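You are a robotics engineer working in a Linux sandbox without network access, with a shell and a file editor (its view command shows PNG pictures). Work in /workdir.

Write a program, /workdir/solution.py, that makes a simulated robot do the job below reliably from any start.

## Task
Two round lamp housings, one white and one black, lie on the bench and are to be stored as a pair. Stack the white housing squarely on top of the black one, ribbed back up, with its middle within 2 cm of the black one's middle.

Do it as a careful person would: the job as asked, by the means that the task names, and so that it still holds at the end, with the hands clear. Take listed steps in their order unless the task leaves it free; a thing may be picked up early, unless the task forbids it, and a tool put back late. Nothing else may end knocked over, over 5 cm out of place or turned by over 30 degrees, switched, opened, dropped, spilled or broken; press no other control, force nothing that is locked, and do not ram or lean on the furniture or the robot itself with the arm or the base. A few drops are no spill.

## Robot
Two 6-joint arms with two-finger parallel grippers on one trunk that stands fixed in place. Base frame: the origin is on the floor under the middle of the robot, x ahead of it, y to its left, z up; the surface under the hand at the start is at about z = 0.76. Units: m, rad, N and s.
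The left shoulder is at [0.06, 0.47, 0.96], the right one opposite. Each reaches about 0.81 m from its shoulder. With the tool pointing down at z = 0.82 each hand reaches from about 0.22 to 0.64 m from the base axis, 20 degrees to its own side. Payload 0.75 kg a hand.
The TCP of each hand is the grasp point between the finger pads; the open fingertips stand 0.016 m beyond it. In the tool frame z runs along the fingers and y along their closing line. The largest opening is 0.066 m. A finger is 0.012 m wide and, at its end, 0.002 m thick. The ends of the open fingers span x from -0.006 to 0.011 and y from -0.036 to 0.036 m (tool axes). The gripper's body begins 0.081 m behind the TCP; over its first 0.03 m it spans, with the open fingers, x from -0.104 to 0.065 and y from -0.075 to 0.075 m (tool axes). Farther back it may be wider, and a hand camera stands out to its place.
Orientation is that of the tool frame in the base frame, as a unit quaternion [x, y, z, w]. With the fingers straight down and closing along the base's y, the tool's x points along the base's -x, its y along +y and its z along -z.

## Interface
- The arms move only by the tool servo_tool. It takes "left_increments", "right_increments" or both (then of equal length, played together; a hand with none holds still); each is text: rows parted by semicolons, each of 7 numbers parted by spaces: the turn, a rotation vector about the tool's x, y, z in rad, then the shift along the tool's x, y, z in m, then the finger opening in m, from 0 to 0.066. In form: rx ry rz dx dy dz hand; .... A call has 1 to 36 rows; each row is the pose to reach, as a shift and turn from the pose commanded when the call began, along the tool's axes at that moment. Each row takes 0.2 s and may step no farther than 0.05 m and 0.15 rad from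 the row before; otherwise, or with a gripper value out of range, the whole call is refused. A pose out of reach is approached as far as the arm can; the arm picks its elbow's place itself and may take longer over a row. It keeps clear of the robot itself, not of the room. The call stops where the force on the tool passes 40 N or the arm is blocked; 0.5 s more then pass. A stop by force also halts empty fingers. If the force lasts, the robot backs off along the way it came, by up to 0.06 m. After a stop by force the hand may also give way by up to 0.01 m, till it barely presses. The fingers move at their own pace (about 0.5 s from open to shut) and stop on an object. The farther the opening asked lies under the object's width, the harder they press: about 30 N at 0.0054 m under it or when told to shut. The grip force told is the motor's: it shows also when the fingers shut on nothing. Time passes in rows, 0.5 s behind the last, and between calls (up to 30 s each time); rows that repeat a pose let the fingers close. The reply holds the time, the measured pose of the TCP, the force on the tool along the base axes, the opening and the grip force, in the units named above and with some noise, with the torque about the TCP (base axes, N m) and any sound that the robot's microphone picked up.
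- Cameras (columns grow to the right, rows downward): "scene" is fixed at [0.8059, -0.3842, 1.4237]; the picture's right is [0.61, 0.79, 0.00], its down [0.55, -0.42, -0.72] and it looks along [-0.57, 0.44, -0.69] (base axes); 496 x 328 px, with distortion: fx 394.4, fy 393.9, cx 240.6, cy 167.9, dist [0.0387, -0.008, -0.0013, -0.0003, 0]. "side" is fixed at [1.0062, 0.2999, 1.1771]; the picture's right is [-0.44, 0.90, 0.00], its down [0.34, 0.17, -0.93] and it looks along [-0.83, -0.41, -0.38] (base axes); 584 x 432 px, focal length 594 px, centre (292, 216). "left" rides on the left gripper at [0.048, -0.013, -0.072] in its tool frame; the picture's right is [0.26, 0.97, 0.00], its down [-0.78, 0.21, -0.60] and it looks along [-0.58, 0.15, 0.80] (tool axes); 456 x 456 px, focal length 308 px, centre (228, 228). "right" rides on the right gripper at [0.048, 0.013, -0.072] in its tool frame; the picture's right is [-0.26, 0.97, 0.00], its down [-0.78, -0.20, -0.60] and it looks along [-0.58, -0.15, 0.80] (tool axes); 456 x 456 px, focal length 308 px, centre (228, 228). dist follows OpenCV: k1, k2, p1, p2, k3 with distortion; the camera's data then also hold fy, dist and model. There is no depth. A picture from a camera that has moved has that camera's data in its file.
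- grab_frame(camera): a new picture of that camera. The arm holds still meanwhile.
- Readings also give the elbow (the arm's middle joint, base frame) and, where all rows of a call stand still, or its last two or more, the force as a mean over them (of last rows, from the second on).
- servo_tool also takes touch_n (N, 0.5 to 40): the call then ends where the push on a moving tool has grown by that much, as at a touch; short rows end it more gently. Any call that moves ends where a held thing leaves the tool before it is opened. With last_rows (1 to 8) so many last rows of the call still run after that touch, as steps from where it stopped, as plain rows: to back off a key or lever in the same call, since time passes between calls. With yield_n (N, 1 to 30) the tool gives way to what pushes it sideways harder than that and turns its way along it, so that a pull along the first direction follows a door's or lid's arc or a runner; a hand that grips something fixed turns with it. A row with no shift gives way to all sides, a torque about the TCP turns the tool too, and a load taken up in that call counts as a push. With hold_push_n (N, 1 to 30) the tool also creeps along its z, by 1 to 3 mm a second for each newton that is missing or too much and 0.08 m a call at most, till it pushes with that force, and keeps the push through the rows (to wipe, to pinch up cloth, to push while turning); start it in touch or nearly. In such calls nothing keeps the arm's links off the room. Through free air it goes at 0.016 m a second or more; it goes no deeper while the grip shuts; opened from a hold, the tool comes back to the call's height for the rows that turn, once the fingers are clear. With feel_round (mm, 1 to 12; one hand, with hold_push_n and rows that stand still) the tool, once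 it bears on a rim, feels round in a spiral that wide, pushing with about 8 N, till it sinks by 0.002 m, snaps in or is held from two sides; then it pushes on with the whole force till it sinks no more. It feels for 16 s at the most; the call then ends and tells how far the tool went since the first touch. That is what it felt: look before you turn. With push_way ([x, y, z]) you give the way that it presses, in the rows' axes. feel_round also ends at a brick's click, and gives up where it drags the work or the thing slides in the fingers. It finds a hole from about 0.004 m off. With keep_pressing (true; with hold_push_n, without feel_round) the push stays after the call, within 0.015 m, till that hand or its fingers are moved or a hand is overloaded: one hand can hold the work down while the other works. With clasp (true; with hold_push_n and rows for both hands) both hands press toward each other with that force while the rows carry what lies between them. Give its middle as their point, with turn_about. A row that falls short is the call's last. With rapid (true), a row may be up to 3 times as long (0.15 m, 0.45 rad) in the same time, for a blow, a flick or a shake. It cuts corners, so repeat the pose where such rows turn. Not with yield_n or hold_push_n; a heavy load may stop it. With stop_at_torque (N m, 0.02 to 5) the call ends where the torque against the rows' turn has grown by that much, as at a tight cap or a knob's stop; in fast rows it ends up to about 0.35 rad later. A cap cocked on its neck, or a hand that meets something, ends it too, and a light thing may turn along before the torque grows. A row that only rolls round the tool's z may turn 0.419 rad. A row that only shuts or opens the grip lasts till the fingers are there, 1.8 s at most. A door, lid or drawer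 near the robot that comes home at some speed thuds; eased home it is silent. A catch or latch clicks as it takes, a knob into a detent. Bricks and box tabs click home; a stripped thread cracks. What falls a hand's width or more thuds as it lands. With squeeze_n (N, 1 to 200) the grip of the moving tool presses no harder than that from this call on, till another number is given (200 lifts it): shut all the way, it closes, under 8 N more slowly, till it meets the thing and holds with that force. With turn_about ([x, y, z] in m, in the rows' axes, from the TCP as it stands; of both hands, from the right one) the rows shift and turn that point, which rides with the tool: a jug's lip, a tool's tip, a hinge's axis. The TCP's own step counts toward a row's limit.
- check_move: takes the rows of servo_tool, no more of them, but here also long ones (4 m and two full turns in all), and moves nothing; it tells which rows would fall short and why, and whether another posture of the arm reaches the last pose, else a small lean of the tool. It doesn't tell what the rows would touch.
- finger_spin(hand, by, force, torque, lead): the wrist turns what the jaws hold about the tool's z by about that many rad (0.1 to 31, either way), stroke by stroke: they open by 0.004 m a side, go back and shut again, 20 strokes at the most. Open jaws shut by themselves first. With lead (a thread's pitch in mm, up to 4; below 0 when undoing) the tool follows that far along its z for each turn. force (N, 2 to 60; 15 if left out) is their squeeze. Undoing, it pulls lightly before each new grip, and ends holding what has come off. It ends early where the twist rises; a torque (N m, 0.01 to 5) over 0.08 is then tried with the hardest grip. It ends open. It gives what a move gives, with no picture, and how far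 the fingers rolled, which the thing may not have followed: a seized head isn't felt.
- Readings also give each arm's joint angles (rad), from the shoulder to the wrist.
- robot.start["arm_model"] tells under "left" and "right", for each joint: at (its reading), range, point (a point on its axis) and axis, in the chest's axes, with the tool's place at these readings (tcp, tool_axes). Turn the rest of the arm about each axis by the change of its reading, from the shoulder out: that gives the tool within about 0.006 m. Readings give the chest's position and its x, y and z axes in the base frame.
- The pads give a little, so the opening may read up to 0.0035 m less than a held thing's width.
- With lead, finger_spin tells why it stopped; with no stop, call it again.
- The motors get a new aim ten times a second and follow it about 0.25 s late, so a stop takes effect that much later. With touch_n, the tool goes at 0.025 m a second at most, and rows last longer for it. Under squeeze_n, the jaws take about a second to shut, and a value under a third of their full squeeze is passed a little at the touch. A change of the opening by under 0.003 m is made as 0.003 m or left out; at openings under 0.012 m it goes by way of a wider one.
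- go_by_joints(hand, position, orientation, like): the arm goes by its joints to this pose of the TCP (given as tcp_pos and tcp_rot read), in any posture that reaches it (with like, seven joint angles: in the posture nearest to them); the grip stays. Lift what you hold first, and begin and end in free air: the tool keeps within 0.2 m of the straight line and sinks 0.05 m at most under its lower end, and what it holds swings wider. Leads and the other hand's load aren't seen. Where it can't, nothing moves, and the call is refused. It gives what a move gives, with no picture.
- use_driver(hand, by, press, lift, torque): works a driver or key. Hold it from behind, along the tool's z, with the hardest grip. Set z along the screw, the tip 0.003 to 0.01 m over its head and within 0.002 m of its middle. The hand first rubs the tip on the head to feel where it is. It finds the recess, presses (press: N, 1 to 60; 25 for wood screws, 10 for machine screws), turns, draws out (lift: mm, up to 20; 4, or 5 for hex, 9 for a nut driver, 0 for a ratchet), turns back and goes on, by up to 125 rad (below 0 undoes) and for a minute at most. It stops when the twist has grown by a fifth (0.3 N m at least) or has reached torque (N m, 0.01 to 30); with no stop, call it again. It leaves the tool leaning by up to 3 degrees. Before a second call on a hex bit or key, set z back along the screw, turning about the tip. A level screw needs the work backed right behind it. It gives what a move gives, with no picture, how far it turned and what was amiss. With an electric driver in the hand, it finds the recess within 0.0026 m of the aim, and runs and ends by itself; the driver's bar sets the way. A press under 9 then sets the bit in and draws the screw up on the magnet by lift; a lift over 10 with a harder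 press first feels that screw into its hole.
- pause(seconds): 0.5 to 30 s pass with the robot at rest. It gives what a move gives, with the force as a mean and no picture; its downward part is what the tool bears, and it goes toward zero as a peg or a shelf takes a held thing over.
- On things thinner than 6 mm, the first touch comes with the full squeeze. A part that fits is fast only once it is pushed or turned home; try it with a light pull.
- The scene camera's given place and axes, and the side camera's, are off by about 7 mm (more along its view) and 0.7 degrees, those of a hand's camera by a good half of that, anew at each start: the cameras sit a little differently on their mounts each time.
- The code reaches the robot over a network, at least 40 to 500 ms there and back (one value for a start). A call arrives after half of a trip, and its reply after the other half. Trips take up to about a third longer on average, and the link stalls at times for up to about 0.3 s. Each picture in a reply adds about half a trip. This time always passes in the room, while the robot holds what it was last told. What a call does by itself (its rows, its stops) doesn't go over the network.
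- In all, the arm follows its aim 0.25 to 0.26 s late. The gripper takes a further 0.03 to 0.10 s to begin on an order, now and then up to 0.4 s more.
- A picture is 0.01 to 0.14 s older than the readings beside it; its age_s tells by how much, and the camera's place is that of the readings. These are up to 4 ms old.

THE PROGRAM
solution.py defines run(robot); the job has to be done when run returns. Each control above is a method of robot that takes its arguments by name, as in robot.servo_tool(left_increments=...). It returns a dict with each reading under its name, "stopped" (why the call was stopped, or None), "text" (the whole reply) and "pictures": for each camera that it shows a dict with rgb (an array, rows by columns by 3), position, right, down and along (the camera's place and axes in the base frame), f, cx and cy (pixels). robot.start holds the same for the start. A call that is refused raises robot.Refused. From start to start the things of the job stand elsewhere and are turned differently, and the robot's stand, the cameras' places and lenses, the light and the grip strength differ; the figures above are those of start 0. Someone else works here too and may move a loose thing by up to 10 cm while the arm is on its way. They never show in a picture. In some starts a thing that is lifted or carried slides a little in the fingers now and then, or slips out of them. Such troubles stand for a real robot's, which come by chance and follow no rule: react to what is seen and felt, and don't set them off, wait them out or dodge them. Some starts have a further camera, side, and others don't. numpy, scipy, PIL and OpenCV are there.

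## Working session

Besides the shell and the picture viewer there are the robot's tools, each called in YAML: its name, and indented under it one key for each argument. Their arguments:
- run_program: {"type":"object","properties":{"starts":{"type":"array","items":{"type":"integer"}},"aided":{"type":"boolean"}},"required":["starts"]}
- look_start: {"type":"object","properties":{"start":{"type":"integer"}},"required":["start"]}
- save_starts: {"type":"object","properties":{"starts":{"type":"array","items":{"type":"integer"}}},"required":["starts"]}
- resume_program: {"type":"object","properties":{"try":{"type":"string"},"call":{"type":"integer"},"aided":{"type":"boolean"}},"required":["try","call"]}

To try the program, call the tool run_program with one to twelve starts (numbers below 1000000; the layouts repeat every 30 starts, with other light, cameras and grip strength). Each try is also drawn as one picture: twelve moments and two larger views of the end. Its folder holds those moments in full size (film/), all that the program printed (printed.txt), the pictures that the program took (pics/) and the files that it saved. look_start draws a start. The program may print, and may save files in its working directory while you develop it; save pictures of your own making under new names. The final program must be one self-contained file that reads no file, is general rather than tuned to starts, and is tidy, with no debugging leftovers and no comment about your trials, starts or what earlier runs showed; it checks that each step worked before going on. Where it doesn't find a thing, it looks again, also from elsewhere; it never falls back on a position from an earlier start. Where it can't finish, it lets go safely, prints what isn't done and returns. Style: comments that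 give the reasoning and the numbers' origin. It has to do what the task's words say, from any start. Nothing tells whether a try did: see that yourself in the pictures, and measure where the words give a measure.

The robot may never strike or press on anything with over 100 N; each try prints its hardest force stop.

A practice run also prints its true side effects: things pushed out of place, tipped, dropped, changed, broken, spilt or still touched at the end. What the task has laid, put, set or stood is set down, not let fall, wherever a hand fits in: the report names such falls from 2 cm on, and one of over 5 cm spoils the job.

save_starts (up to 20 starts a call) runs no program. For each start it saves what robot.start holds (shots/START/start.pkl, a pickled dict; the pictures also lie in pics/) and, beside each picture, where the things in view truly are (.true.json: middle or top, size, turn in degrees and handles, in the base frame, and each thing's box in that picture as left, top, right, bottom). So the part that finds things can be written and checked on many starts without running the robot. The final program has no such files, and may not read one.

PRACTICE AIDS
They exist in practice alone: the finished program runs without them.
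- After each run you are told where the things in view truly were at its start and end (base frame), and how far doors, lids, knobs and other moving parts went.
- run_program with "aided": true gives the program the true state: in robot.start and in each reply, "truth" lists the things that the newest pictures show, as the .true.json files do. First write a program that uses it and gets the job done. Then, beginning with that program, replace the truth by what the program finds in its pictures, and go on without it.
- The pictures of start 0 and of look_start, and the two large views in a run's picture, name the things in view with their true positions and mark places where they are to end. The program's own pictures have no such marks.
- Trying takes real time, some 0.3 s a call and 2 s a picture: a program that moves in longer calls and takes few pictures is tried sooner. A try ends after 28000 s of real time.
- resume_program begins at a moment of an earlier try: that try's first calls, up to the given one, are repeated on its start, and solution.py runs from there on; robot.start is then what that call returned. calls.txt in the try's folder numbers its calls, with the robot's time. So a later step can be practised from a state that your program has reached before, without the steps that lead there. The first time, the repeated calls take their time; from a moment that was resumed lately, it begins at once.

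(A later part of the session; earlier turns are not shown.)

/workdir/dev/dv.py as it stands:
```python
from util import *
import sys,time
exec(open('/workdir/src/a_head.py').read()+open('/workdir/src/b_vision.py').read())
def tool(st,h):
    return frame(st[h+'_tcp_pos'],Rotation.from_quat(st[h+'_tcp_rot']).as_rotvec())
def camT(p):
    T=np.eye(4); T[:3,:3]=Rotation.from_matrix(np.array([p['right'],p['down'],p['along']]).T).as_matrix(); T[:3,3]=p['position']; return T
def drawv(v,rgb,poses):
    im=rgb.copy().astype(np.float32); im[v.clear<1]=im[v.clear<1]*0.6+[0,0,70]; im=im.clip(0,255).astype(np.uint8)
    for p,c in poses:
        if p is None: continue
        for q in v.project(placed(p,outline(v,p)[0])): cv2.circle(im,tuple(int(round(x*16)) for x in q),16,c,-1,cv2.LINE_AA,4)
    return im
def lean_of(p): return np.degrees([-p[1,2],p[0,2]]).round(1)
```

```bash
cd /workdir && cat src/c_robot.py src/d_job.py
```

```text
# --------------------------------------------------------------------------------- the robot

class Arms:
    """Moves the hands to frames in the base frame, and tells which frames suit an arm."""

    def __init__(self, robot):
        self.robot = robot
        self.state = robot.start
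        self.jaws = dict.fromkeys(HANDS, OPEN)

    def tool(self, hand):
        turn = Rotation.from_quat(self.state[f"{hand}_tcp_rot"]).as_rotvec()
        return frame(self.state[f"{hand}_tcp_pos"], turn)

    def opening(self, hand):
        return self.state[f"{hand}_width"]

    def bears(self, hand):
        """Whether something pushes that hand up; friction alone reads as up to 7 N."""
        return self.state[f"{hand}_ft_force"][2] > 10

    def ease(self, hand, tools):
        """1 where the arm reaches a tool frame freely, falling to 0 where it just stalls."""
        model = self.robot.start["arm_model"][hand]
        joints = np.array([model["point"][i] for i in (1, 3, 5)] + [model["tcp"]])
        upper, fore, to_tcp = length(np.diff(joints, axis=0))
        shoulder = joints[0] + self.robot.start["chest position"]
        wrist = tools[..., :3, 3] - to_tcp * tools[..., :3, 2] - shoulder
        stretch, level_part = length(wrist), length(wrist[..., :2])
        # The forearm's slope with the elbow up, by the law of cosines.
        cosine = np.clip((stretch ** 2 + fore ** 2 - upper ** 2) / (2 * stretch * fore), -1, 1)
        slope = np.arctan2(wrist[..., 2], level_part) - np.arccos(cosine)
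        along = np.sum(wrist[..., :2] * tools[..., :2, 2], -1) / level_part
        bend = np.arccos(np.clip(np.cos(slope) * along + np.sin(slope) * tools[..., 2, 2], -1, 1))
        # An arm stalls within 6 mm of its full stretch and within 10 degrees of a straight wrist,
        # and the wrist's range ends at 1.83 rad.
        margins = [(upper + fore - 0.006 - stretch) / 0.04, (bend - 0.175) / 0.25, (1.8 - bend) / 0.2]
        return np.minimum(np.min(margins, axis=0), 1)

    def move(self, goals, step=0.03):
        """Move these hands together in straight lines, by at most `step` a row.

        The rows are reckoned from where a hand is, not from where it was told to be. What friction
        held back in the last move is thereby made up for in this one.
        """
        changes = {}
        for hand, goal in goals.items():
            change = np.linalg.inv(self.tool(hand)) @ goal
            changes[hand] = np.r_[Rotation.from_matrix(change[:3, :3]).as_rotvec(), change[:3, 3]]
        turn = min(4 * step, 0.14)  # turns slow down along with the shifts
        rows = max(max(length(c[:3]) / turn, length(c[3:]) / step) for c in changes.values())
        rows = int(np.clip(np.ceil(rows), 1, 35))
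        # The last row is repeated, so that the arm is at rest for the readings and pictures.
        self.play(changes, np.minimum(np.arange(1, rows + 2) / rows, 1))

    def settle(self, goals, step, within, tries=4):
        """Move, and move again while friction leaves a hand short; gives the largest miss."""
        for _ in range(tries):
            self.move(goals, step)
            miss = max(length((goal - self.tool(hand))[:3, 3]) for hand, goal in goals.items())
            if miss < within:
                break
        return miss

    def set_jaws(self, hands, opening):
        self.jaws.update(dict.fromkeys(hands, opening))
        # Four rows at rest cover the gripper's delay of up to 0.5 s and its stroke of 0.5 s.
        self.play(dict.fromkeys(hands, np.zeros(6)), np.ones(4))

    def play(self, changes, shares):
        increments = {
            f"{hand}_increments": "; ".join(
                " ".join(f"{value:.5f}" for value in [*share * change, self.jaws[hand]])
                for share in shares)
            for hand, change in changes.items()}
        try:
            self.state = self.robot.servo_tool(**increments)
        except self.robot.Refused as refusal:
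            raise Trouble(f"a move was refused: {refusal}") from refusal
        if self.state["stopped"]:
            raise Trouble(f"a move was stopped: {self.state['stopped']}")


class Eyes:
    """Takes pictures and makes Views of them, with the robot's own parts masked."""

    def __init__(self, robot, arms):
        self.robot, self.arms = robot, arms
        pictures = robot.start["pictures"]
        self.fixed = [camera for camera in pictures if camera not in HANDS]
        self.tool_from_camera = {
            hand: np.linalg.inv(View(pictures[hand]).frame()) @ arms.tool(hand) for hand in HANDS}
        self.mounts = dict.fromkeys(HANDS, (np.zeros(3), 0.0))

    def view(self, camera):
        reply = self.robot.grab_frame(camera=camera)
        self.arms.state = {**self.arms.state, **reply}  # the joints creep while they stand
        view = View(reply["pictures"][camera])
        if camera in HANDS:
            tool, opening = view.frame() @ self.tool_from_camera[camera], self.arms.opening(camera)
            # The dark fingers don't show against every background: go on till they did.
            if self.mounts[camera][1] < 0.8 and opening > 0.06:
                found = mount_error(view, tool, opening)
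                self.mounts[camera] = max(self.mounts[camera], found, key=lambda mount: mount[1])
            view.origin += tool[:3, :3] @ self.mounts[camera][0]
            view.hide_own_fingers(tool, opening)
        for hand in HANDS:
            if hand != camera:
                view.hide_arm(self.arms.tool(hand), self.arms.state[f"{hand}_elbow"])
        return view


# ----------------------------------------------------------------------------------- the job

# Where the fingertips go, as (radius, height) in the housing's frame. At GRIP they lie on the lower
# half of the clip's blade, 4 mm outside the hinge's bosses and 11 mm over the flange. From the two
# places before it the hand's camera has the whole housing between the open fingers.
HOVER, NEAR, GRIP = (0.10, 0.10), (0.088, 0.055), (0.080, 0.014)
WATCH = (0.10, 0.13)
CLIP_WIDTH = (0.009, 0.017)  # 14 mm, less up to 3.5 mm that the pads give; the bosses are 32 mm

# The fingers lean outward from the housing. Under 15 degrees their broad roots touch its back, and
# under 25 two grippers' bodies come too close above it; past 45 the camera nears the bench.
ONE_HAND_TILTS = np.radians([15, 20, 25, 30, 35, 40, 45])
TWO_HAND_TILTS = ONE_HAND_TILTS[2:]
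CLIP_OF = {"left": spin(0.0), "right": spin(np.pi)}  # with two hands, x points to the left one's

FETCH_Z = 0.016  # clears the card's edge though one hand lets it sag
CARRY_Z = STACK_Z + 0.013  # clears the black one though friction leaves a hand some mm low
CLEAR_Z = 0.13  # empty fingertips this high pass 5 cm over the finished stack
MEETING_DISTANCE = 0.225  # leaves 53 mm between the flanges for the fingers
ALLOWED = 0.02  # the offset between the middles that the task gives
# The white housing is hollow, and its rim (radius 70 mm) just spans the black one's back (67 mm).
# It bears on the two hinges alone and tips off them from 2.5 mm on. So aim at half of that.
CENTRED = 0.0012
FLAT = np.radians(2.5)  # three times what the cameras' measure of the lean scatters by
ROUNDS = 12

BENCH = grid((0.5, 0.0), (0.32, 0.65), 0.01)  # all that lies within the arms' reach
# The white housing on top of the black one but off its hinges, in the black one's frame.
ASKEW = np.vstack([frame(np.insert(grid(0, 0.032, 0.008), 2, STACK_Z - 0.003, axis=1), lean)
                   for angle in (0.17, 0.35) for lean in circle(angle, 0, 8)])
# (x, y, heading) for the left hand to look from, 27 cm up; the right hand's are their mirror image.
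# The first two also take the arms out of the fixed cameras' view.
LOOKOUTS = [(0.30, 0.42, -0.7), (0.30, 0.42, 0.1), (0.34, 0.15, 0.0), (0.45, 0.20, -0.5)]


def hand_at(station, tilt):
    """The tool's frame in the housing's: fingers astride the clip, pointing down and inward."""
    radius, height = station
    return frame((radius, 0, height), (0, tilt, 0)) @ frame(turn=(np.pi, 0, 0)) @ frame(-FINGERTIP)


def around(pose, reach):
    """That pose shifted over the bench, up to `reach` each way."""
    return frame(np.insert(grid(0, reach, 0.006), 2, 0, axis=1)) @ pose


def between(start, end, share):
    turn = Rotation.from_matrix(end[:3, :3] @ start[:3, :3].T).as_rotvec()
    origin = start[:3, 3] + share * (end - start)[:3, 3]
    return frame(origin, share * turn) @ frame(-start[:3, 3]) @ start


class Hold:
    """The white housing in one or both hands, which move as one rigid body with it.

    Only the housing's error is made up for, never a single hand's: two arms that each chase their
    own goal wind each other up, and jump when the jaws open.
    """

    def __init__(self, arms, pose, seen):
        self.arms = arms
        self.hands = list(seen)
        # As each hand's own camera has it, with that hand's errors.
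        self.seen = {hand: np.linalg.inv(arms.tool(hand)) @ seen[hand] for hand in seen}
        self.correct(pose)

    def correct(self, pose):
        """Take the housing to be at this pose now."""
        self.grips = {hand: np.linalg.inv(pose) @ self.arms.tool(hand) for hand in self.hands}

    def holding(self):
        return [hand for hand in self.hands if self.arms.opening(hand) > CLIP_WIDTH[0]]

    def pose(self):
        """Where the hands' readings put the housing."""
        # A clip gives on its hinge. With marks so near the fingertips, the slope from clip to clip
        # is taken from two hands' heights and hardly from their own pitch.
        marks = FINGERTIP + [[0, -0.03, 0], [0, 0.03, 0], [0, 0, -0.01]]
        own, now = (np.vstack([placed(frame_of(hand), marks) for hand in self.holding() or self.hands])
                    for frame_of in (self.grips.get, self.arms.tool))
        turn = Rotation.align_vectors(now - now.mean(0), own - own.mean(0))[0]
        return frame(now.mean(0), turn.as_rotvec()) @ frame(-own.mean(0))

    def toward(self, goal, step):
        """One move toward the goal; gives by how much the housing's rim then misses it."""
        holding = self.holding()
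        motion = goal @ np.linalg.inv(self.pose())
        self.arms.move({hand: motion @ self.arms.tool(hand) for hand in self.hands}, step)
        if self.holding() != holding:
            raise Trouble("a clip has slipped out of the fingers")
        return length(placed(goal - self.pose(), circle(*FLANGE_LOW, 8))).max()

    def carry(self, goal, step=0.012, leg=0.04):
        """In short legs: after each, what friction did to the height is put right."""
        start = self.pose()
        turn = Rotation.from_matrix(goal[:3, :3] @ start[:3, :3].T).magnitude()
        legs = int(np.ceil(max(length((goal - start)[:3, 3]) / leg, turn / 0.25, 1)))
        for share in np.arange(1, legs + 1) / legs:
            for _ in range(4):
                miss = self.toward(between(start, goal, share), step)
                if miss < 0.007:
                    break
            if miss > 0.015:
                raise Trouble("an arm does not follow")

    def lower(self, goal, step):
        """Sink to the goal by `step` a move, keeping over it.

        Friction holds a shoulder for up to 25 mm of its aim, and each for another stretch. In small
        steps the arm that starts first waits for the other, and the housing stays level.
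        """
        above = (self.pose() - goal)[2, 3]
        spare = 4  # moves at the goal's height, to get within 0.8 mm of its middle
        for _ in range(int((max(above, 0) + 0.03) / step) + spare):
            self.toward(frame((0, 0, max(above - step, 0))) @ goal, step=0.008)
            *aside, above = (self.pose() - goal)[:3, 3]
            if above < 0.001 or all(self.arms.bears(hand) for hand in self.holding()):
                spare -= 1
                if length(aside) < 0.0008 or spare == 0:
                    return


class Job:
    def __init__(self, robot):
        self.arms = Arms(robot)
        self.eyes = Eyes(robot, self.arms)
        self.white = None  # its frame
        self.black = None  # its xy
        self.trim = dict.fromkeys(HANDS, 0.0)  # added to GRIP's radius after a missed pinch

    def result(self):
        """As last seen: the offset between the middles (infinite unless stacked), and the lean."""
        stacked = abs(self.white[2, 3] - BENCH_Z - STACK_Z) < 0.012
        offset = length(xy_of(self.white) - self.black) if stacked else np.inf
        return offset, np.arccos(min(self.white[2, 2], 1))

    # ---- looking

    def survey(self):
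        """Find both housings afresh, if need be from other places."""
        for lookout in [None, *LOOKOUTS]:
            if lookout:
                x, y, heading = lookout
                self.arms.move({hand: level((x, side * y), 0.27, np.pi + side * heading)
                                @ hand_at((0, 0), 0) for hand, side in zip(HANDS, (1, -1))})
            if self.look_round():
                return
        raise Trouble("the two housings are not both to be seen")

    def look_round(self):
        """Take each housing from the camera that tells it best; False if one is in no picture."""
        white_poses = level(BENCH)
        if self.black is not None:
            white_poses = np.vstack([white_poses, resting(grid(self.black, 0.15, 0.008), self.black),
                                     level(self.black) @ ASKEW])
        whites, blacks, pairs = [], [], []
        for camera in [*HANDS, *self.eyes.fixed]:
            view = self.eyes.view(camera)

            def doubt(match):
                # A hand's camera is turned by some degrees; a fixed one is off by 1 to 2 cm.
                error = 0.06 * length(match.pose[:3, 3] - view.origin) if camera in HANDS else 0.018
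                return error * (match.shown / match.confirmed()) ** 2

            white = find(view, "white", white_poses)
            if white is not None:
                turned = toward_clip(view, white.pose)
                if turned is not None:
                    whites.append((doubt(white), turned))
                view.hide_housing(white.pose)
            black = find(view, "black", level(BENCH))
            if black is not None:
                blacks.append((doubt(black), xy_of(black.pose)))
                if white is not None:
                    pairs.append((white, black))
        if blacks:
            self.black = min(blacks, key=lambda entry: entry[0])[1]
        if not (whites and blacks):
            return False
        white = min(whites, key=lambda entry: entry[0])[1]
        if length(xy_of(white) - self.black) > 2 * FLANGE_TOP[0]:
            self.white = level(xy_of(white), 0, yaw_of(white))
        elif pairs:
            self.white = level(self.black) @ white_from_black(pairs) @ spin(yaw_of(white))
        else:
            return False
        return True

    def see_white(self, hand, expected, within):
        """The white housing as this hand's camera has it, x toward the clip that it is to take."""
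        view = self.eyes.view(hand)
        match = find(view, "white", around(expected, 0.048))
        pose = None if match is None else toward_clip(view, match.pose)
        if (pose is None or length(xy_of(pose) - xy_of(expected)) > within
                or abs(wrap(yaw_of(pose) - yaw_of(expected))) > 0.3):
            raise Trouble("the white housing is not where it was")
        return pose

    def check_black(self, hand):
        black = find(self.eyes.view(hand), "black", around(level(self.black), 0.048))
        if black is None or length(xy_of(black.pose) - self.black) > 0.035:
            raise Trouble("the black housing is not where it was")

    def sight(self, hold):
        """Find the black housing below the held one. Gives the held one's frame in its frame."""
        held = hold.pose()
        for cameras in (HANDS, self.eyes.fixed):
            pairs = []
            for camera, view in [(camera, self.eyes.view(camera)) for camera in cameras]:
                if camera in hold.hands:
                    white = fit(view, "white", self.arms.tool(camera) @ hold.seen[camera])
                else:
                    white = find(view, "white", around(held, 0.048))
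                if white is not None:
                    view.hide_housing(white.pose)
                    black = find(view, "black", around(level(xy_of(white.pose)), 0.15))
                    if black is not None:
                        pairs.append((white, black))
            if pairs:
                relative = white_from_black(pairs)
                self.black = xy_of(held) - xy_of(relative)
                if len(pairs) > 1:  # one picture alone tells height and lean worse than the readings
                    hold.correct(level(self.black) @ relative @ spin(yaw_of(held)))
                return relative
        raise Trouble("the black housing is not to be seen below the white one")

    # ---- planning

    def best_tilt(self, hand, paths, tilts):
        """For each path of housing frames: the hand's ease at its worst moment, and the tilt."""
        eases = []
        for tilt in tilts:
            tools = paths @ hand_at(GRIP, tilt)
            camera = placed(tools, [[0.048, 0, -0.072]])[..., 0, :]  # the gripper's lowest part
            fouls = (length(camera[..., :2] - self.black) < 0.13) & (camera[..., 2] < BENCH_Z + 0.065)
            ease = np.where(fouls, -9, self.arms.ease(hand, tools)).min(-1)
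            eases.append(ease - 0.5 * abs(tilt - 0.45))  # a clip holds best at 25 to 30 degrees
        return np.max(eases, axis=0), tilts[np.argmax(eases, axis=0)]

    def plan_stacking(self, whites):
        """Of these poses, the easiest to carry onto the black one with both hands.

        Gives its ease, the pose and each hand's tilt.
        """
        xy, yaw = xy_of(whites), yaw_of(whites)
        aloft = [level(xy + share * (self.black - xy), CARRY_Z, yaw) for share in (0, 0.5, 1)]
        paths = np.stack([whites, *aloft], axis=1)
        (left, left_tilt), (right, right_tilt) = (
            self.best_tilt(hand, paths @ CLIP_OF[hand], TWO_HAND_TILTS) for hand in HANDS)
        ease = np.minimum(left, right)
        best = np.argmax(ease + 0.2 * (left + right) - 0.5 * length(xy - xy_of(self.white)))
        return ease[best], whites[best], {"left": left_tilt[best], "right": right_tilt[best]}

    def meeting_places(self):
        """Poses beside the black housing that the white one can be brought to in a straight line."""
        start = xy_of(self.white)
        spots = self.black + circle(MEETING_DISTANCE, 0, 72)[:, :2]
        ways = start + np.linspace(0, 1, 12)[:, None, None] * (spots - start)
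        passing = length(ways - self.black).min(0)
        spots = spots[passing > min(0.2, length(start - self.black) - 0.002)]
        # There is bench as near to the robot as a housing lies; nearer may be its edge.
        inland = spots[:, 0] >= min(start[0], self.black[0], spots[:, 0].max())
        return level(spots[inland, None], 0, np.radians(np.arange(0, 360, 5))).reshape(-1, 4, 4)

    def plan_fetch(self, meeting):
        """The hand that brings the housing there, its tilt, and the housing's frame before and after."""
        options = []
        for hand in HANDS:
            end = meeting @ CLIP_OF[hand]
            for start in (self.white, self.white @ spin(np.pi)):
                path = np.array([between(start, end, share) for share in np.linspace(0, 1, 5)])
                ease, tilt = self.best_tilt(hand, path, ONE_HAND_TILTS)
                options.append((ease - 0.2 * abs(wrap(yaw_of(end) - yaw_of(start))), hand, tilt, start, end))
        return max(options, key=lambda option: option[0])[1:]

    # ---- acting

    def advance(self):
        """Do the next step from what the survey found."""
        ease, white, tilts = self.plan_stacking(np.array([self.white, self.white @ spin(np.pi)]))
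        best_ease, meeting, meeting_tilts = self.plan_stacking(self.meeting_places())
        on_bench = self.white[2, 3] < BENCH_Z + 0.001
        if on_bench and ease < min(0.5, best_ease - 0.3):
            self.fetch(meeting, meeting_tilts)
        else:
            self.stack(white, tilts)

    def pinch(self, clips, tilts, aside=None):
        """Close in on the clips by the hands' own cameras and shut the jaws on them.

        Gives the housing as each hand saw it last. The other hand may go `aside` meanwhile.
        """
        seen = dict(clips)
        for station, within in ((HOVER, 0.04), (NEAR, 0.012)):
            goals = {hand: seen[hand] @ hand_at(station, tilts[hand]) for hand in seen}
            if self.arms.settle({**goals, **(aside or {})}, 0.03, within=0.008, tries=3) > 0.02:
                raise Trouble("an arm does not reach the white housing")
            seen = {hand: self.see_white(hand, seen[hand], within) for hand in seen}
        goals = {hand: seen[hand] @ frame((self.trim[hand], 0, 0)) @ hand_at(GRIP, tilts[hand])
                 for hand in seen}
        if self.arms.settle(goals, 0.01, within=0.0018) > 0.005:
            raise Trouble("the fingers do not get down beside the clip")
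        self.arms.set_jaws(list(seen), SHUT)
        missed = [h for h in seen if not CLIP_WIDTH[0] < self.arms.opening(h) < CLIP_WIDTH[1]]
        for hand in missed:
            # Too wide is on the bosses, so too far in; shut on nothing is too far out.
            too_far_in = self.arms.opening(hand) > CLIP_WIDTH[0]
            self.trim[hand] = np.clip(self.trim[hand] + (0.002 if too_far_in else -0.002), -0.004, 0.004)
        if missed:
            raise Trouble("the fingers have missed the clip")
        return seen

    def fetch(self, meeting, meeting_tilts):
        """One hand brings the white housing to the meeting pose; the other watches the black one."""
        hand, tilt, start, end = self.plan_fetch(meeting)
        other = HANDS[1 - HANDS.index(hand)]
        watch = level(self.black, 0, yaw_of(meeting)) @ CLIP_OF[other] @ hand_at(WATCH, meeting_tilts[other])
        print(f"Fetching the white housing with the {hand} hand.")
        seen = self.pinch({hand: start}, {hand: tilt}, aside={other: watch})
        hold = Hold(self.arms, level(xy_of(seen[hand]), 0, yaw_of(seen[hand])), seen)
        start = hold.pose()
        # The far side sags by 1 to 3 degrees, so it is raised by that much.
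        raised = frame((0, 0, FETCH_Z), (0, 0.04, 0))
        try:
            hold.carry(start @ raised, step=0.005)
            parts = int(np.ceil(length(xy_of(end) - xy_of(start)) / 0.12))
            for share in np.linspace(0, 1, parts + 1)[1:]:
                self.check_black(other)
                hold.carry(between(start, end, share) @ raised)
        finally:
            self.set_down(hold)

    def stack(self, white, tilts):
        """Both hands lift the white housing, centre it over the black one and set it down."""
        print("Stacking with both hands.")
        seen = self.pinch({hand: white @ CLIP_OF[hand] for hand in HANDS}, tilts)
        origin, yaw = np.mean([xy_of(pose) for pose in seen.values()], axis=0), yaw_of(white)
        hold = Hold(self.arms, frame((*(origin - xy_of(white)), 0)) @ white, seen)
        try:
            hold.carry(level(origin, CARRY_Z, yaw), step=0.008, leg=0.02)
            hold.carry(level(self.black, CARRY_Z, yaw))
            self.seat(hold, yaw)
        except Trouble:
            try:
                if hold.holding():
                    hold.carry(level(origin, CARRY_Z, yaw))
            finally:
                self.set_down(hold)
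            raise

    def seat(self, hold, yaw):
        """Look and correct by turns, till the white housing sits in the middle of the black one."""
        for _ in range(12):
            relative = self.sight(hold)
            offset, gap = length(xy_of(relative)), relative[2, 3] - STACK_Z
            if offset < CENTRED and gap < 0.0015:
                return
            if offset > 0.008 or (offset > 2 * CENTRED and gap < 0.002):
                hold.carry(level(xy_of(hold.pose()), CARRY_Z, yaw), step=0.008, leg=0.005)
                hold.carry(level(self.black, CARRY_Z, yaw))
            else:
                hold.lower(level(self.black, STACK_Z + (0.004 if gap > 0.006 else -0.001), yaw), 0.0025)
        if offset > ALLOWED:
            raise Trouble("the white housing does not come over the black one")
        hold.lower(level(self.black, STACK_Z, yaw), 0.0025)

    def set_down(self, hold):
        """Lower the housing where it is, onto whatever is below."""
        if hold.holding():
            pose = hold.pose()
            hold.lower(resting(xy_of(pose), self.black, yaw_of(pose)), 0.005)

    def withdraw(self, height=CLEAR_Z):
        """Open the jaws and draw the hands back along their fingers, up to that height."""
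        for _ in range(3):
            try:
                if min(self.arms.opening(hand) for hand in HANDS) < 0.06:
                    self.arms.set_jaws(HANDS, OPEN)
                goals = {}
                for hand in HANDS:
                    tool = self.arms.tool(hand)
                    rise = BENCH_Z + height - placed(tool, [FINGERTIP])[0, 2]
                    if rise > 0.01:
                        goals[hand] = tool @ frame((0, 0, rise / min(tool[2, 2], -0.5)))
                if goals:
                    self.arms.settle(goals, 0.015, within=0.02, tries=2)
                return
            except Trouble as trouble:
                print(f"While letting go, {trouble}.")


def run(robot):
    job = Job(robot)
    for remaining in range(ROUNDS, -1, -1):
        offset = lean = np.inf
        try:
            job.survey()
            offset, lean = job.result()
            if (offset < ALLOWED / 2 and lean < FLAT) or remaining == 0:
                break
            job.advance()
        except Trouble as trouble:
            print(f"Looking again, as {trouble}.")
        job.withdraw()
    job.withdraw(CLEAR_Z + 0.06)
    if offset < ALLOWED:
        print(f"{'Done' if lean < FLAT else 'Not square'}: the white housing lies on the black one, "
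              f"{offset * 1000:.0f} mm off its middle and {np.degrees(lean):.0f} degrees off level.")
    else:
        print("Not done: the white housing is not seen to lie on the black one within 2 cm of its middle.")
```

```bash
cd /workdir && cat dev/mk.sh dev/trace.py dev/tr.py dev/f1.py; ls runs runs/* | head -80
```

```text
#!/bin/bash
cd /workdir; cat src/[a-d]_*.py > solution.py
[ "$1" = final ] || cat dev/trace.py >> solution.py
python3 -c "import ast;ast.parse(open('solution.py').read())"


# ======== development tracing (not part of the final file)
import pickle, builtins
np.set_printoptions(precision=4, suppress=True, linewidth=220)
_F=open('trace.txt','w')
def _p(*a): builtins.print(*a,file=_F,flush=True)
def print(*a): builtins.print(*a); _p(*a)
def _d(p):
    if p is None: return 'None'
    return '%s lean %s yaw %.0f'%(p[:3,3].round(4),np.degrees([-p[1,2],p[0,2]]).round(1),np.degrees(yaw_of(p)))
def _truth(st):
    H=[t for t in st.get('truth',[]) if 'yaw' in t]
    s=' '.join('%s y%s t%s'%(t['centre'],t['yaw'],t['tilt']) for t in H)
    if len(H)==2: s+=' d%s'%((np.array(H[0]['centre'])-H[1]['centre'])*1000).round().astype(int)
    return s
_N=[0]; _LOG=[]
_play=Arms.play
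def play(self,changes,shares):
    _N[0]+=1
    try: _play(self,changes,shares)
    finally:
        st=self.state
        _p('  .%d t=%.1f'%(_N[0],st['time']),' | '.join('%s %s w%.4f g%.0f F%s'%(h[0],np.array(st[h+'_tcp_pos']),st[h+'_width'],st[h+'_grasp_force'],np.round(st[h+'_ft_force']).astype(int)) for h in changes),_truth(st),st['stopped'] or '', [l for l in st['text'].split('\n') if 'sound' in l.lower() or 'hear' in l.lower()] or '')
        _LOG.append((changes,{k:v for k,v in self.state.items() if k!='pictures'}))
        pickle.dump(({k:v for k,v in self.robot.start.items() if k!='pictures'},_LOG),open('log.pkl','wb'))
Arms.play=play
_view=Eyes.view
def view(self,c):
    _N[0]+=1
    m=self.mounts.get(c); v=_view(self,c); v.name='%s#%d'%(c,_N[0])
    if c in HANDS and m is not self.mounts[c]: _p('  mount',c,self.mounts[c])
    return v
Eyes.view=view
_fit=fit
def fit(v,col,g):
    r=_fit(v,col,g); _p('  fit',v.name,col,'None from '+_d(g) if r is None else _d(r.pose)+' %d/%d'%(r.confirmed(),r.shown)); return r
_wfb=white_from_black
def white_from_black(pairs):
    r=_wfb(pairs); _p('  rel',len(pairs),(r[:3,3]*1000).round(1),np.degrees([-r[1,2],r[0,2]]).round(1)); return r
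_settle=Arms.settle
def settle(self,goals,*a,**k):
    m=_settle(self,goals,*a,**k)
    if m>0.004: _p('  miss',{h:((g-self.tool(h))[:3,3]*1000).round(1) for h,g in goals.items()})
    return m
Arms.settle=settle
def _wrap(cls,name,fmt):
    f=getattr(cls,name)
    def g(self,*a,**k):
        r=f(self,*a,**k); _p(' ',name,fmt(self,r,a)); return r
    setattr(cls,name,g)
_wrap(Job,'look_round',lambda s,r,a:(r,_d(s.white),s.black,_truth(s.arms.state)))
_wrap(Job,'see_white',lambda s,r,a:_d(r))
_wrap(Job,'sight',lambda s,r,a:('t=%.1f'%s.arms.state['time'],_truth(s.arms.state)))
_wrap(Job,'plan_stacking',lambda s,r,a:(round(r[0],2),_d(r[1]),np.degrees(list(r[2].values())).round()))
_wrap(Job,'plan_fetch',lambda s,r,a:(r[0],round(np.degrees(r[1])),_d(r[2])))
_wrap(Hold,'toward',lambda s,r,a:('off %s lean %s'%(((s.pose()-a[0])[:3,3]*1000).round(1),np.degrees([-s.pose()[1,2],s.pose()[0,2]]).round(1))))
import sys,re
# compact view of a trace: tr.py run from to
L=open('/workdir/runs/%s/trace.txt'%sys.argv[1]).read().split('\n'); a,b=float(sys.argv[2]),float(sys.argv[3]); t=0; out=[]
for l in L:
    m=re.search(r't=([\d.]+)',l)
    if m: t=float(m.group(1))
    if not a<=t<=b or l.startswith('  fit') and len(sys.argv)<5 or l.startswith('  plan') and len(sys.argv)<5: continue
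    if l.startswith('  .'):
        F=re.findall(r'w0\.(\d+) g\d+ F\[(.*?)\]',l); T=re.findall(r'(\[[-\d., ]+\]) y([-\d.]+) t(\d+)',l); d=re.search(r' d(\[.*?\])(.*)',l)
        l='%.0f %s'%(t,' '.join('%s:%s'%(w[1:3],','.join(f.split())) for w,f in F))
        if len(T)==2: l+=' d%s t%s B%s %s'%(','.join(d.group(1)[1:-1].split()),T[0][2],T[1][0].replace(' ','').replace('0.','').rsplit(',',1)[0][1:],d.group(2).strip()[:60])
        out.append(l)
    elif l.startswith('  toward'): out[-1]+=re.sub(r' +',' ',l).replace('toward ','')
    elif l.startswith('  sight'): pass
    else: out.append(re.sub(r' +',' ',l))
print('\n'.join(out))
from dv import *
J6=[0,1,3,4,5,6]
def fk(m,q):
    T=np.eye(4); cols=[]
    for i,a in zip(J6,q):
        p=np.array(m['point'][i]); ax=np.array(m['axis'][i]); ax=ax/np.linalg.norm(ax)
        cols.append((placed(T,[p])[0],T[:3,:3]@ax))
        T=T@frame(p,ax*(a-m['at'][i]))@frame(-p)
    E=np.eye(4); E[:3,:3]=Rotation.from_matrix(np.array(m['tool_axes']).T).as_matrix(); E[:3,3]=m['tcp']
    T=T@E
    J=np.array([np.r_[np.cross(a,T[:3,3]-p),a] for p,a in cols]).T
    return T,J
def twist(A,B): return np.r_[(B-A)[:3,3],Rotation.from_matrix(B[:3,:3]@A[:3,:3].T).as_rotvec()]
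def ik(m,q,goal):
    q=np.array(q,float)
    for _ in range(20):
        T,J=fk(m,q); q+=np.linalg.solve(J,twist(T,goal))
    return q
def load(run):
    st,log=pickle.load(open('/workdir/runs/%s/log.pkl'%run,'rb')); out={}
    for h in HANDS:
        m=st['arm_model'][h]; cmd=tool(st,h); C=frame(st['chest position']); rows=[]; q0=np.array(st[h+'_joint angles'])[J6]
        for ch,s in log:
            if h in ch: cmd=cmd@frame(ch[h][3:],ch[h][:3])
            q=np.array(s[h+'_joint angles'])[J6]; T,J=fk(m,q); meas=tool(s,h)
            err=twist(C@T,meas)
            lag=ik(m,q,T@np.linalg.inv(meas)@cmd)-q
            tau=J.T@np.r_[s[h+'_ft_force'],s[h+'_ft_torque']]
            rows.append(dict(q=q,dq=q-q0,lag=lag,tau=tau,err=err,w=s[h+'_width'],stop=s['stopped'],t=s['time'])); q0=q
        out[h]=rows
    return out

def scat(series,title,W=260,H=200):
    im=np.full((H,W,3),255,np.uint8)
    X=np.concatenate([s[0] for s in series]);Y=np.concatenate([s[1] for s in series])
    mx=np.percentile(np.abs(X),98)*1.1+1e-9;my=np.percentile(np.abs(Y),98)*1.1+1e-9
    cv2.line(im,(0,H//2),(W,H//2),(180,)*3);cv2.line(im,(W//2,0),(W//2,H),(180,)*3);cv2.rectangle(im,(0,0),(W-1,H-1),(0,0,0))
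    for x,y,c in series:
        for a,b in zip(x,y): cv2.circle(im,(int(W/2*(1+a/mx)),int(H/2*(1-b/my))),2,c,-1)
    cv2.putText(im,'%s x%.3g y%.3g'%(title,mx,my),(3,12),0,0.4,(0,0,0),1,cv2.LINE_AA)
    return im
if __name__=='__main__':
    ims=[]
    for k,run in enumerate(sys.argv[1:]):
        D=load(run); G=[]
        for h,c in (('left',((0,0,255),(255,0,0))),('right',((0,180,0),(255,150,0)))):
            R=[r for r in D[h] if r['t']<135]
            print(run,h,'fk err',np.abs([r['err'] for r in R]).max(0),[r['stop'] for r in R if r['stop']])
            G+=[([r for r in R if r['w']>0.05],c[0]),([r for r in R if r['w']<=0.05],c[1])]
        for j in range(6): ims.append(scat([([np.arcsinh(r['dq'][j]/0.003) for r in R],[r['lag'][j]*1000 for r in R],c) for R,c in G],'j%d lag/dq'%j))
        for j in range(6): ims.append(scat([([r['lag'][j]*1000 for r in R],[r['tau'][j] for r in R],c) for R,c in G],'j%d tau/lag'%j))
    sheet(ims,6,'tmp.png')
runs:
003_start0
004_start0
005_start0
006_start0
007_start1
007_start17
007_start2
007_start28
007_start4
007_start6
008_start1
008_start12
008_start17
009_start12
010_start1
010_start12
010_start17

runs/003_start0:
calls.txt
film
film.png
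pics
printed.txt
solution.py

runs/004_start0:
calls.txt
film
film.png
pics
printed.txt
solution.py

runs/005_start0:
calls.txt
film
film.png
pics
printed.txt
solution.py

runs/006_start0:
calls.txt
film
film.png
pics
printed.txt
solution.py

runs/007_start1:
calls.txt
film
film.png
pics
printed.txt
solution.py

runs/007_start17:
calls.txt
film
film.png
pics
printed.txt
solution.py

runs/007_start2:
calls.txt
film
film.png
pics
printed.txt
solution.py

runs/007_start28:
calls.txt
film
film.png
pics
```

View /workdir/runs/010_start12/film.png

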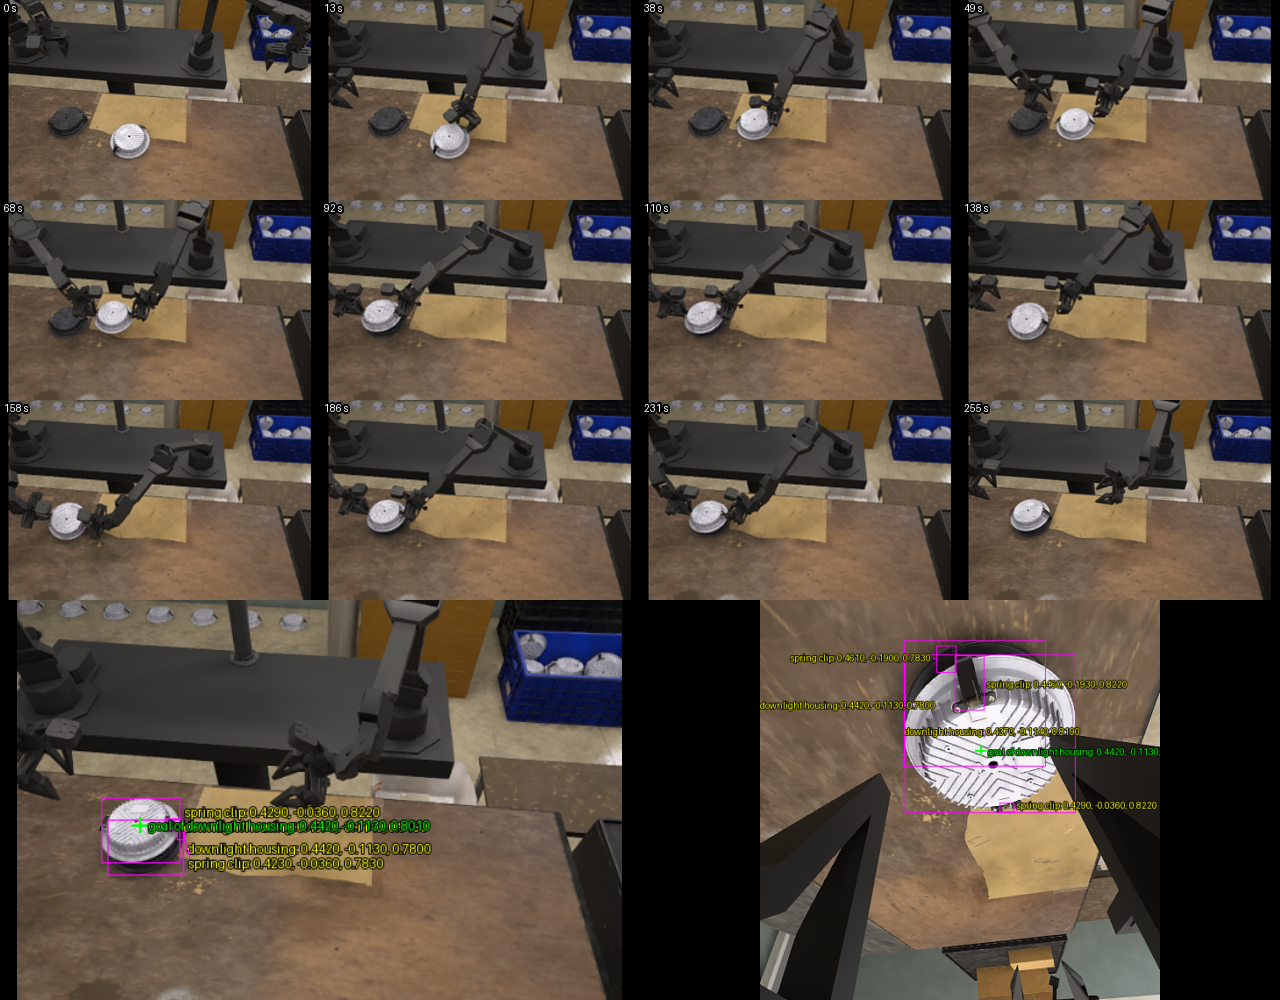

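```bash
cd /workdir && cat runs/010_start12/printed.txt; ls runs/010_start12/pics | head -100 | tr '\n' ' '; python3 dev/tr.py 010_start12 0 100 | cut -c1-200
```

```text
Fetching the white housing with the left hand.
Stacking with both hands.
Stacking with both hands.
Done: the white housing lies on the black one, 5 mm off its middle and 0 degrees off level.
000_left.json 000_left.png 000_right.json 000_right.png 000_scene.json 000_scene.png 000_side.json 000_side.png 001_left.json 001_left.png 002_right.json 002_right.png 003_scene.json 003_scene.png 004_side.json 004_side.png 008_left.json 008_left.png 010_left.json 010_left.png 021_right.json 021_right.png 036_left.json 036_left.png 037_right.json 037_right.png 039_scene.json 039_scene.png 040_side.json 040_side.png 044_left.json 044_left.png 045_right.json 045_right.png 048_left.json 048_left.png 049_right.json 049_right.png 073_left.json 073_left.png 074_right.json 074_right.png 078_left.json 078_left.png 079_right.json 079_right.png 091_left.json 091_left.png 092_right.json 092_right.png 098_left.json 098_left.png 099_right.json 099_right.png 101_left.json 101_left.png 102_right.json 102_right.png 105_left.json 105_left.png 106_right.json 106_right.png 108_left.json 108_left.png 109_right.json 109_right.png 118_left.json 118_left.png 120_right.json 120_right.png 129_left.json 129_left.png 130_right.json 130_right.png 135_left.json 135_left.png 136_right.json 136_right.png 137_scene.json 137_scene.png 138_side.json 138_side.png 141_left.json 141_left.png 142_right.json 142_right.png 146_left.json 146_left.png 147_right.json 147_right.png 160_left.json 160_left.png 161_right.json 161_right.png 164_left.json 164_left.png 165_right.json 165_right.png 184_left.json 184_left.png  mount left (array([ 0.0017, 0.0069, -0.009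 ]), np.float64(0.48717948717948717))
 mount right (array([ 0.0054, -0.0024, -0.0033]), np.float64(0.9743589743589743))
 look_round (True, '[0.5042 0.1629 0.76 ] lean [-0. 0.] yaw -40', array([ 0.4389, -0.1367]), '[0.518, 0.172, 0.781] y140.0 t1 [0.451, -0.13, 0.78] y-77.0 t0 d[ 67 302 1]')
Fetching the white housing with the left hand.
7 65:-12,9,2 65:-14,-4,0 d67,302,1 t1 B451,-13 
8 65:-11,7,1 65:-14,-4,-1 d67,302,1 t1 B451,-13 
 mount left (array([-0.0031, 0.0043, 0.0028]), np.float64(0.8846153846153846))
 see_white [0.52 0.1723 0.763 ] lean [-0.7 1.7] yaw 143
10 65:-14,8,3 65:-8,-3,1 d67,302,1 t1 B451,-13 
 see_white [0.5203 0.1723 0.7628] lean [-0.7 1.3] yaw 142
13 65:-5,2,4 d67,302,1 t1 B451,-13 
14 65:-4,0,3 d67,302,1 t1 B451,-13 
15 65:2,-1,4 d67,302,1 t1 B451,-13 
17 65:6,-3,4 d67,302,1 t1 B451,-13 
19 12:4,-3,5 d67,302,1 t0 B451,-13 
20 12:16,-10,-5 d63,304,2 t0 B451,-13  off [ -4.5 2. -15.1] lean [-0.5 -0.3]
22 12:16,-10,-8 d64,304,9 t1 B451,-13  off [-3.2 1.6 -7.4] lean [-1. -1.1]
23 12:9,-5,-11 d65,304,14 t2 B451,-13  off [-2. 1.8 -2.5] lean [-1.1 -1.5]
26 12:6,-3,-10 d46,285,16 t2 B451,-13  off [0.6 1.6 0.9] lean [-1.7 -1.5]
28 12:-8,6,-5 d26,262,24 t2 B451,-13  off [1.6 0.1 8.6] lean [-2.1 -1.6]
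29 12:-14,8,3 d25,260,25 t3 B451,-13  off [ 1.1 -2.6 9.2] lean [-2.5 -1.6]
30 12:-13,8,3 d25,262,17 t2 B451,-13  off [ 0.5 -0.2 1.1] lean [-1.7 -1. ]
32 12:-15,9,2 d6,242,17 t2 B451,-13  off [1.2 0.4 0.9] lean [-2.5 -0.9]
34 12:-16,10,2 d-14,221,15 t1 B451,-13  off [ 1.4 0. -1.5] lean [-1.9 -0.4]
36 12:-11,7,2 d-14,220,11 t1 B451,-13  off [-0.6 0.3 0.5] lean [-0.2 0.2]
37 12:-10,7,3 d-15,220,6 t1 B451,-13  off [-1.7 -0.2 0.4] lean [0.2 0.3]
38 12:-11,8,4 d-13,219,2 t1 B451,-13  off [ 0.4 -0.4 0.4] lean [ 0.2 -0. ]
40 65:-10,6,3 65:-2,-1,1 d-12,219,1 t0 B451,-13 
43 65:-3,0,-10 d-12,219,1 t0 B451,-13 
 miss {'left': array([ 4.9, -0.8, 18.8])}
 look_round (True, '[0.4287 0.084 0.76 ] lean [-0. 0.] yaw -89', array([ 0.4432, -0.1313]), '[0.439, 0.089, 0.781] y94.0 t0 [0.451, -0.13, 0.78] y-77.0 t0 d[-12 219 1]')
Stacking with both hands.
48 65:12,-7,-3 65:-14,-14,0 d-12,219,1 t0 B451,-13 
49 65:12,-5,-2 65:-15,-15,0 d-12,219,1 t0 B451,-13 
 see_white [0.4417 0.0871 0.7635] lean [0.2 1. ] yaw 96
 see_white [0.4367 0.0833 0.7553] lean [-2.4 2.1] yaw -87
52 65:-1,2,6 65:-17,-17,2 d-12,219,1 t0 B451,-13 
53 65:5,-1,7 65:-17,-16,2 d-12,219,1 t0 B451,-13 
 see_white [0.4422 0.0868 0.7637] lean [-0.4 0.7] yaw 96
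 see_white [0.4385 0.0851 0.7562] lean [-2.5 1.9] yaw -86
56 65:-6,2,5 65:-15,-16,4 d-12,219,1 t0 B451,-13 
57 65:-13,6,5 65:6,6,3 d-12,219,1 t0 B451,-13 
59 65:-10,4,4 65:8,6,1 d-12,219,1 t0 B451,-13 
60 65:-5,2,3 65:-12,-12,0 d-12,219,1 t0 B451,-13 
 miss {'left': array([ 0.1, -0.5, 1.6]), 'right': array([1.7, 0.9, 4. ])}
62 12:-4,2,3 12:-13,-13,0 d-12,218,2 t0 B451,-13 
64 12:3,-4,-11 12:14,15,-8 d-16,219,4 t1 B451,-13  off [ -4.1 1. -15.1] lean [0.7 0.8]
65 12:0,-3,-10 12:20,20,-8 d-14,218,17 t1 B451,-13  off [-2.2 -0.5 -1.6] lean [0.4 0.7]
67 12:0,-5,-11 12:13,16,-7 d-13,218,36 t0 B451,-13  off [-0.6 -0.3 -0.1] lean [-0.1 0.1]
68 12:-3,-3,-11 12:21,23,-4 d-13,219,54 t0 B451,-13  off [-0.8 0.5 0. ] lean [-0.2 -0.1]
70 12:-15,8,2 12:18,18,-3 d-8,184,64 t4 B451,-13  off [ 3.9 1.6 11. ] lean [ 3.8 -0.6]
72 12:4,-1,6 12:-15,-16,-1 d-7,179,64 t4 B451,-13  off [ 5.9 -3.8 11. ] lean [-3.3 -1.7]
73 12:-4,4,3 12:4,3,3 d-12,184,54 t3 B451,-13  off [0.1 1.8 1.2] lean [-1.7 -0.3]
75 12:-12,8,4 12:17,15,-5 d-17,157,42 t6 B452,-139  off [ -6. 2.6 -10.7] lean [4.8 1.7]
76 12:4,-4,3 12:0,-2,-9 d-11,155,51 t2 B453,-142  off [ 1.9 -4.1 -0.7] lean [1.3 0.2]
78 12:-12,10,3 12:18,15,-5 d-14,128,52 t1 B453,-142  off [-1.9 4.3 -0. ] lean [-0.9 -0.1]
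80 12:-16,12,2 12:17,14,-6 d-11,87,52 t1 B453,-142  off [1. 0.1 0.7] lean [-1. -0.1]
82 12:-16,13,2 12:16,10,-5 d-10,49,51 t0 B453,-142  off [ 0.2 -0.8 -0.4] lean [-0.6 -0. ]
83 12:-18,17,2 12:17,9,-6 d-10,13,52 t0 B453,-142  off [0.3 0.2 1. ] lean [-0.2 -0. ]
 rel 2 [-9.7 11.7 53. ] [-0.5 0. ]
86 12:-16,16,2 12:16,9,-6 d-10,13,51 t0 B453,-142  off [-0. -0. -0.1] lean [-0.1 -0.3]
87 12:-19,19,2 12:-7,-1,-4 d0,0,54 t2 B453,-142  off [-0. -0.2 2.9] lean [-1.9 -0.5]
 rel 2 [ 0.6 -1.2 54.3] [-2.2 -0.9]
90 12:-18,20,2 12:-6,-1,1 d3,1,57 t3 B453,-142  off [3.1 0.5 5.3] lean [-2.4 -1. ]
91 12:-20,21,2 12:3,3,5 d1,-1,56 t1 B453,-142  off [ 0.8 -0.3 1.1] lean [-0.5 0. ]
92 12:-19,20,2 12:2,2,3 d0,-2,53 t0 B453,-142  off [-0.2 -0.7 -0.2] lean [ 0. -0.1]
94 12:4,-6,5 12:-2,1,4 d0,-2,52 t1 B453,-142  off [-0.5 -0.9 1. ] lean [0.7 0.2]
95 12:6,-8,4 12:-10,-5,3 d-1,-2,47 t1 B453,-142  off [-1.1 -0.9 -1.6] lean [-0.5 0. ]
96 12:-14,14,2 12:-4,0,4 d0,0,45 t0 B453,-142  off [-0.1 0.8 -0. ] lean [-0. 0.1]
97 12:-18,17,2 12:-5,-1,4 d0,0,43 t1 B453,-142  off [-0. 1.3 -0.3] lean [-0.3 0. ]
98 12:-21,20,2 12:4,3,3 d1,0,42 t0 B453,-142  off [ 0.7 0.8 -0.6] lean [ 0. -0.]
100 12:-17,19,2 12:4,3,3 d1,-1,42 t0 B453,-142  off [ 0.2 0. -1. ] lean [0.3 0.1]
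 rel 2 [ 0.8 -1.6 42.2] [-0.2 0.1]
```

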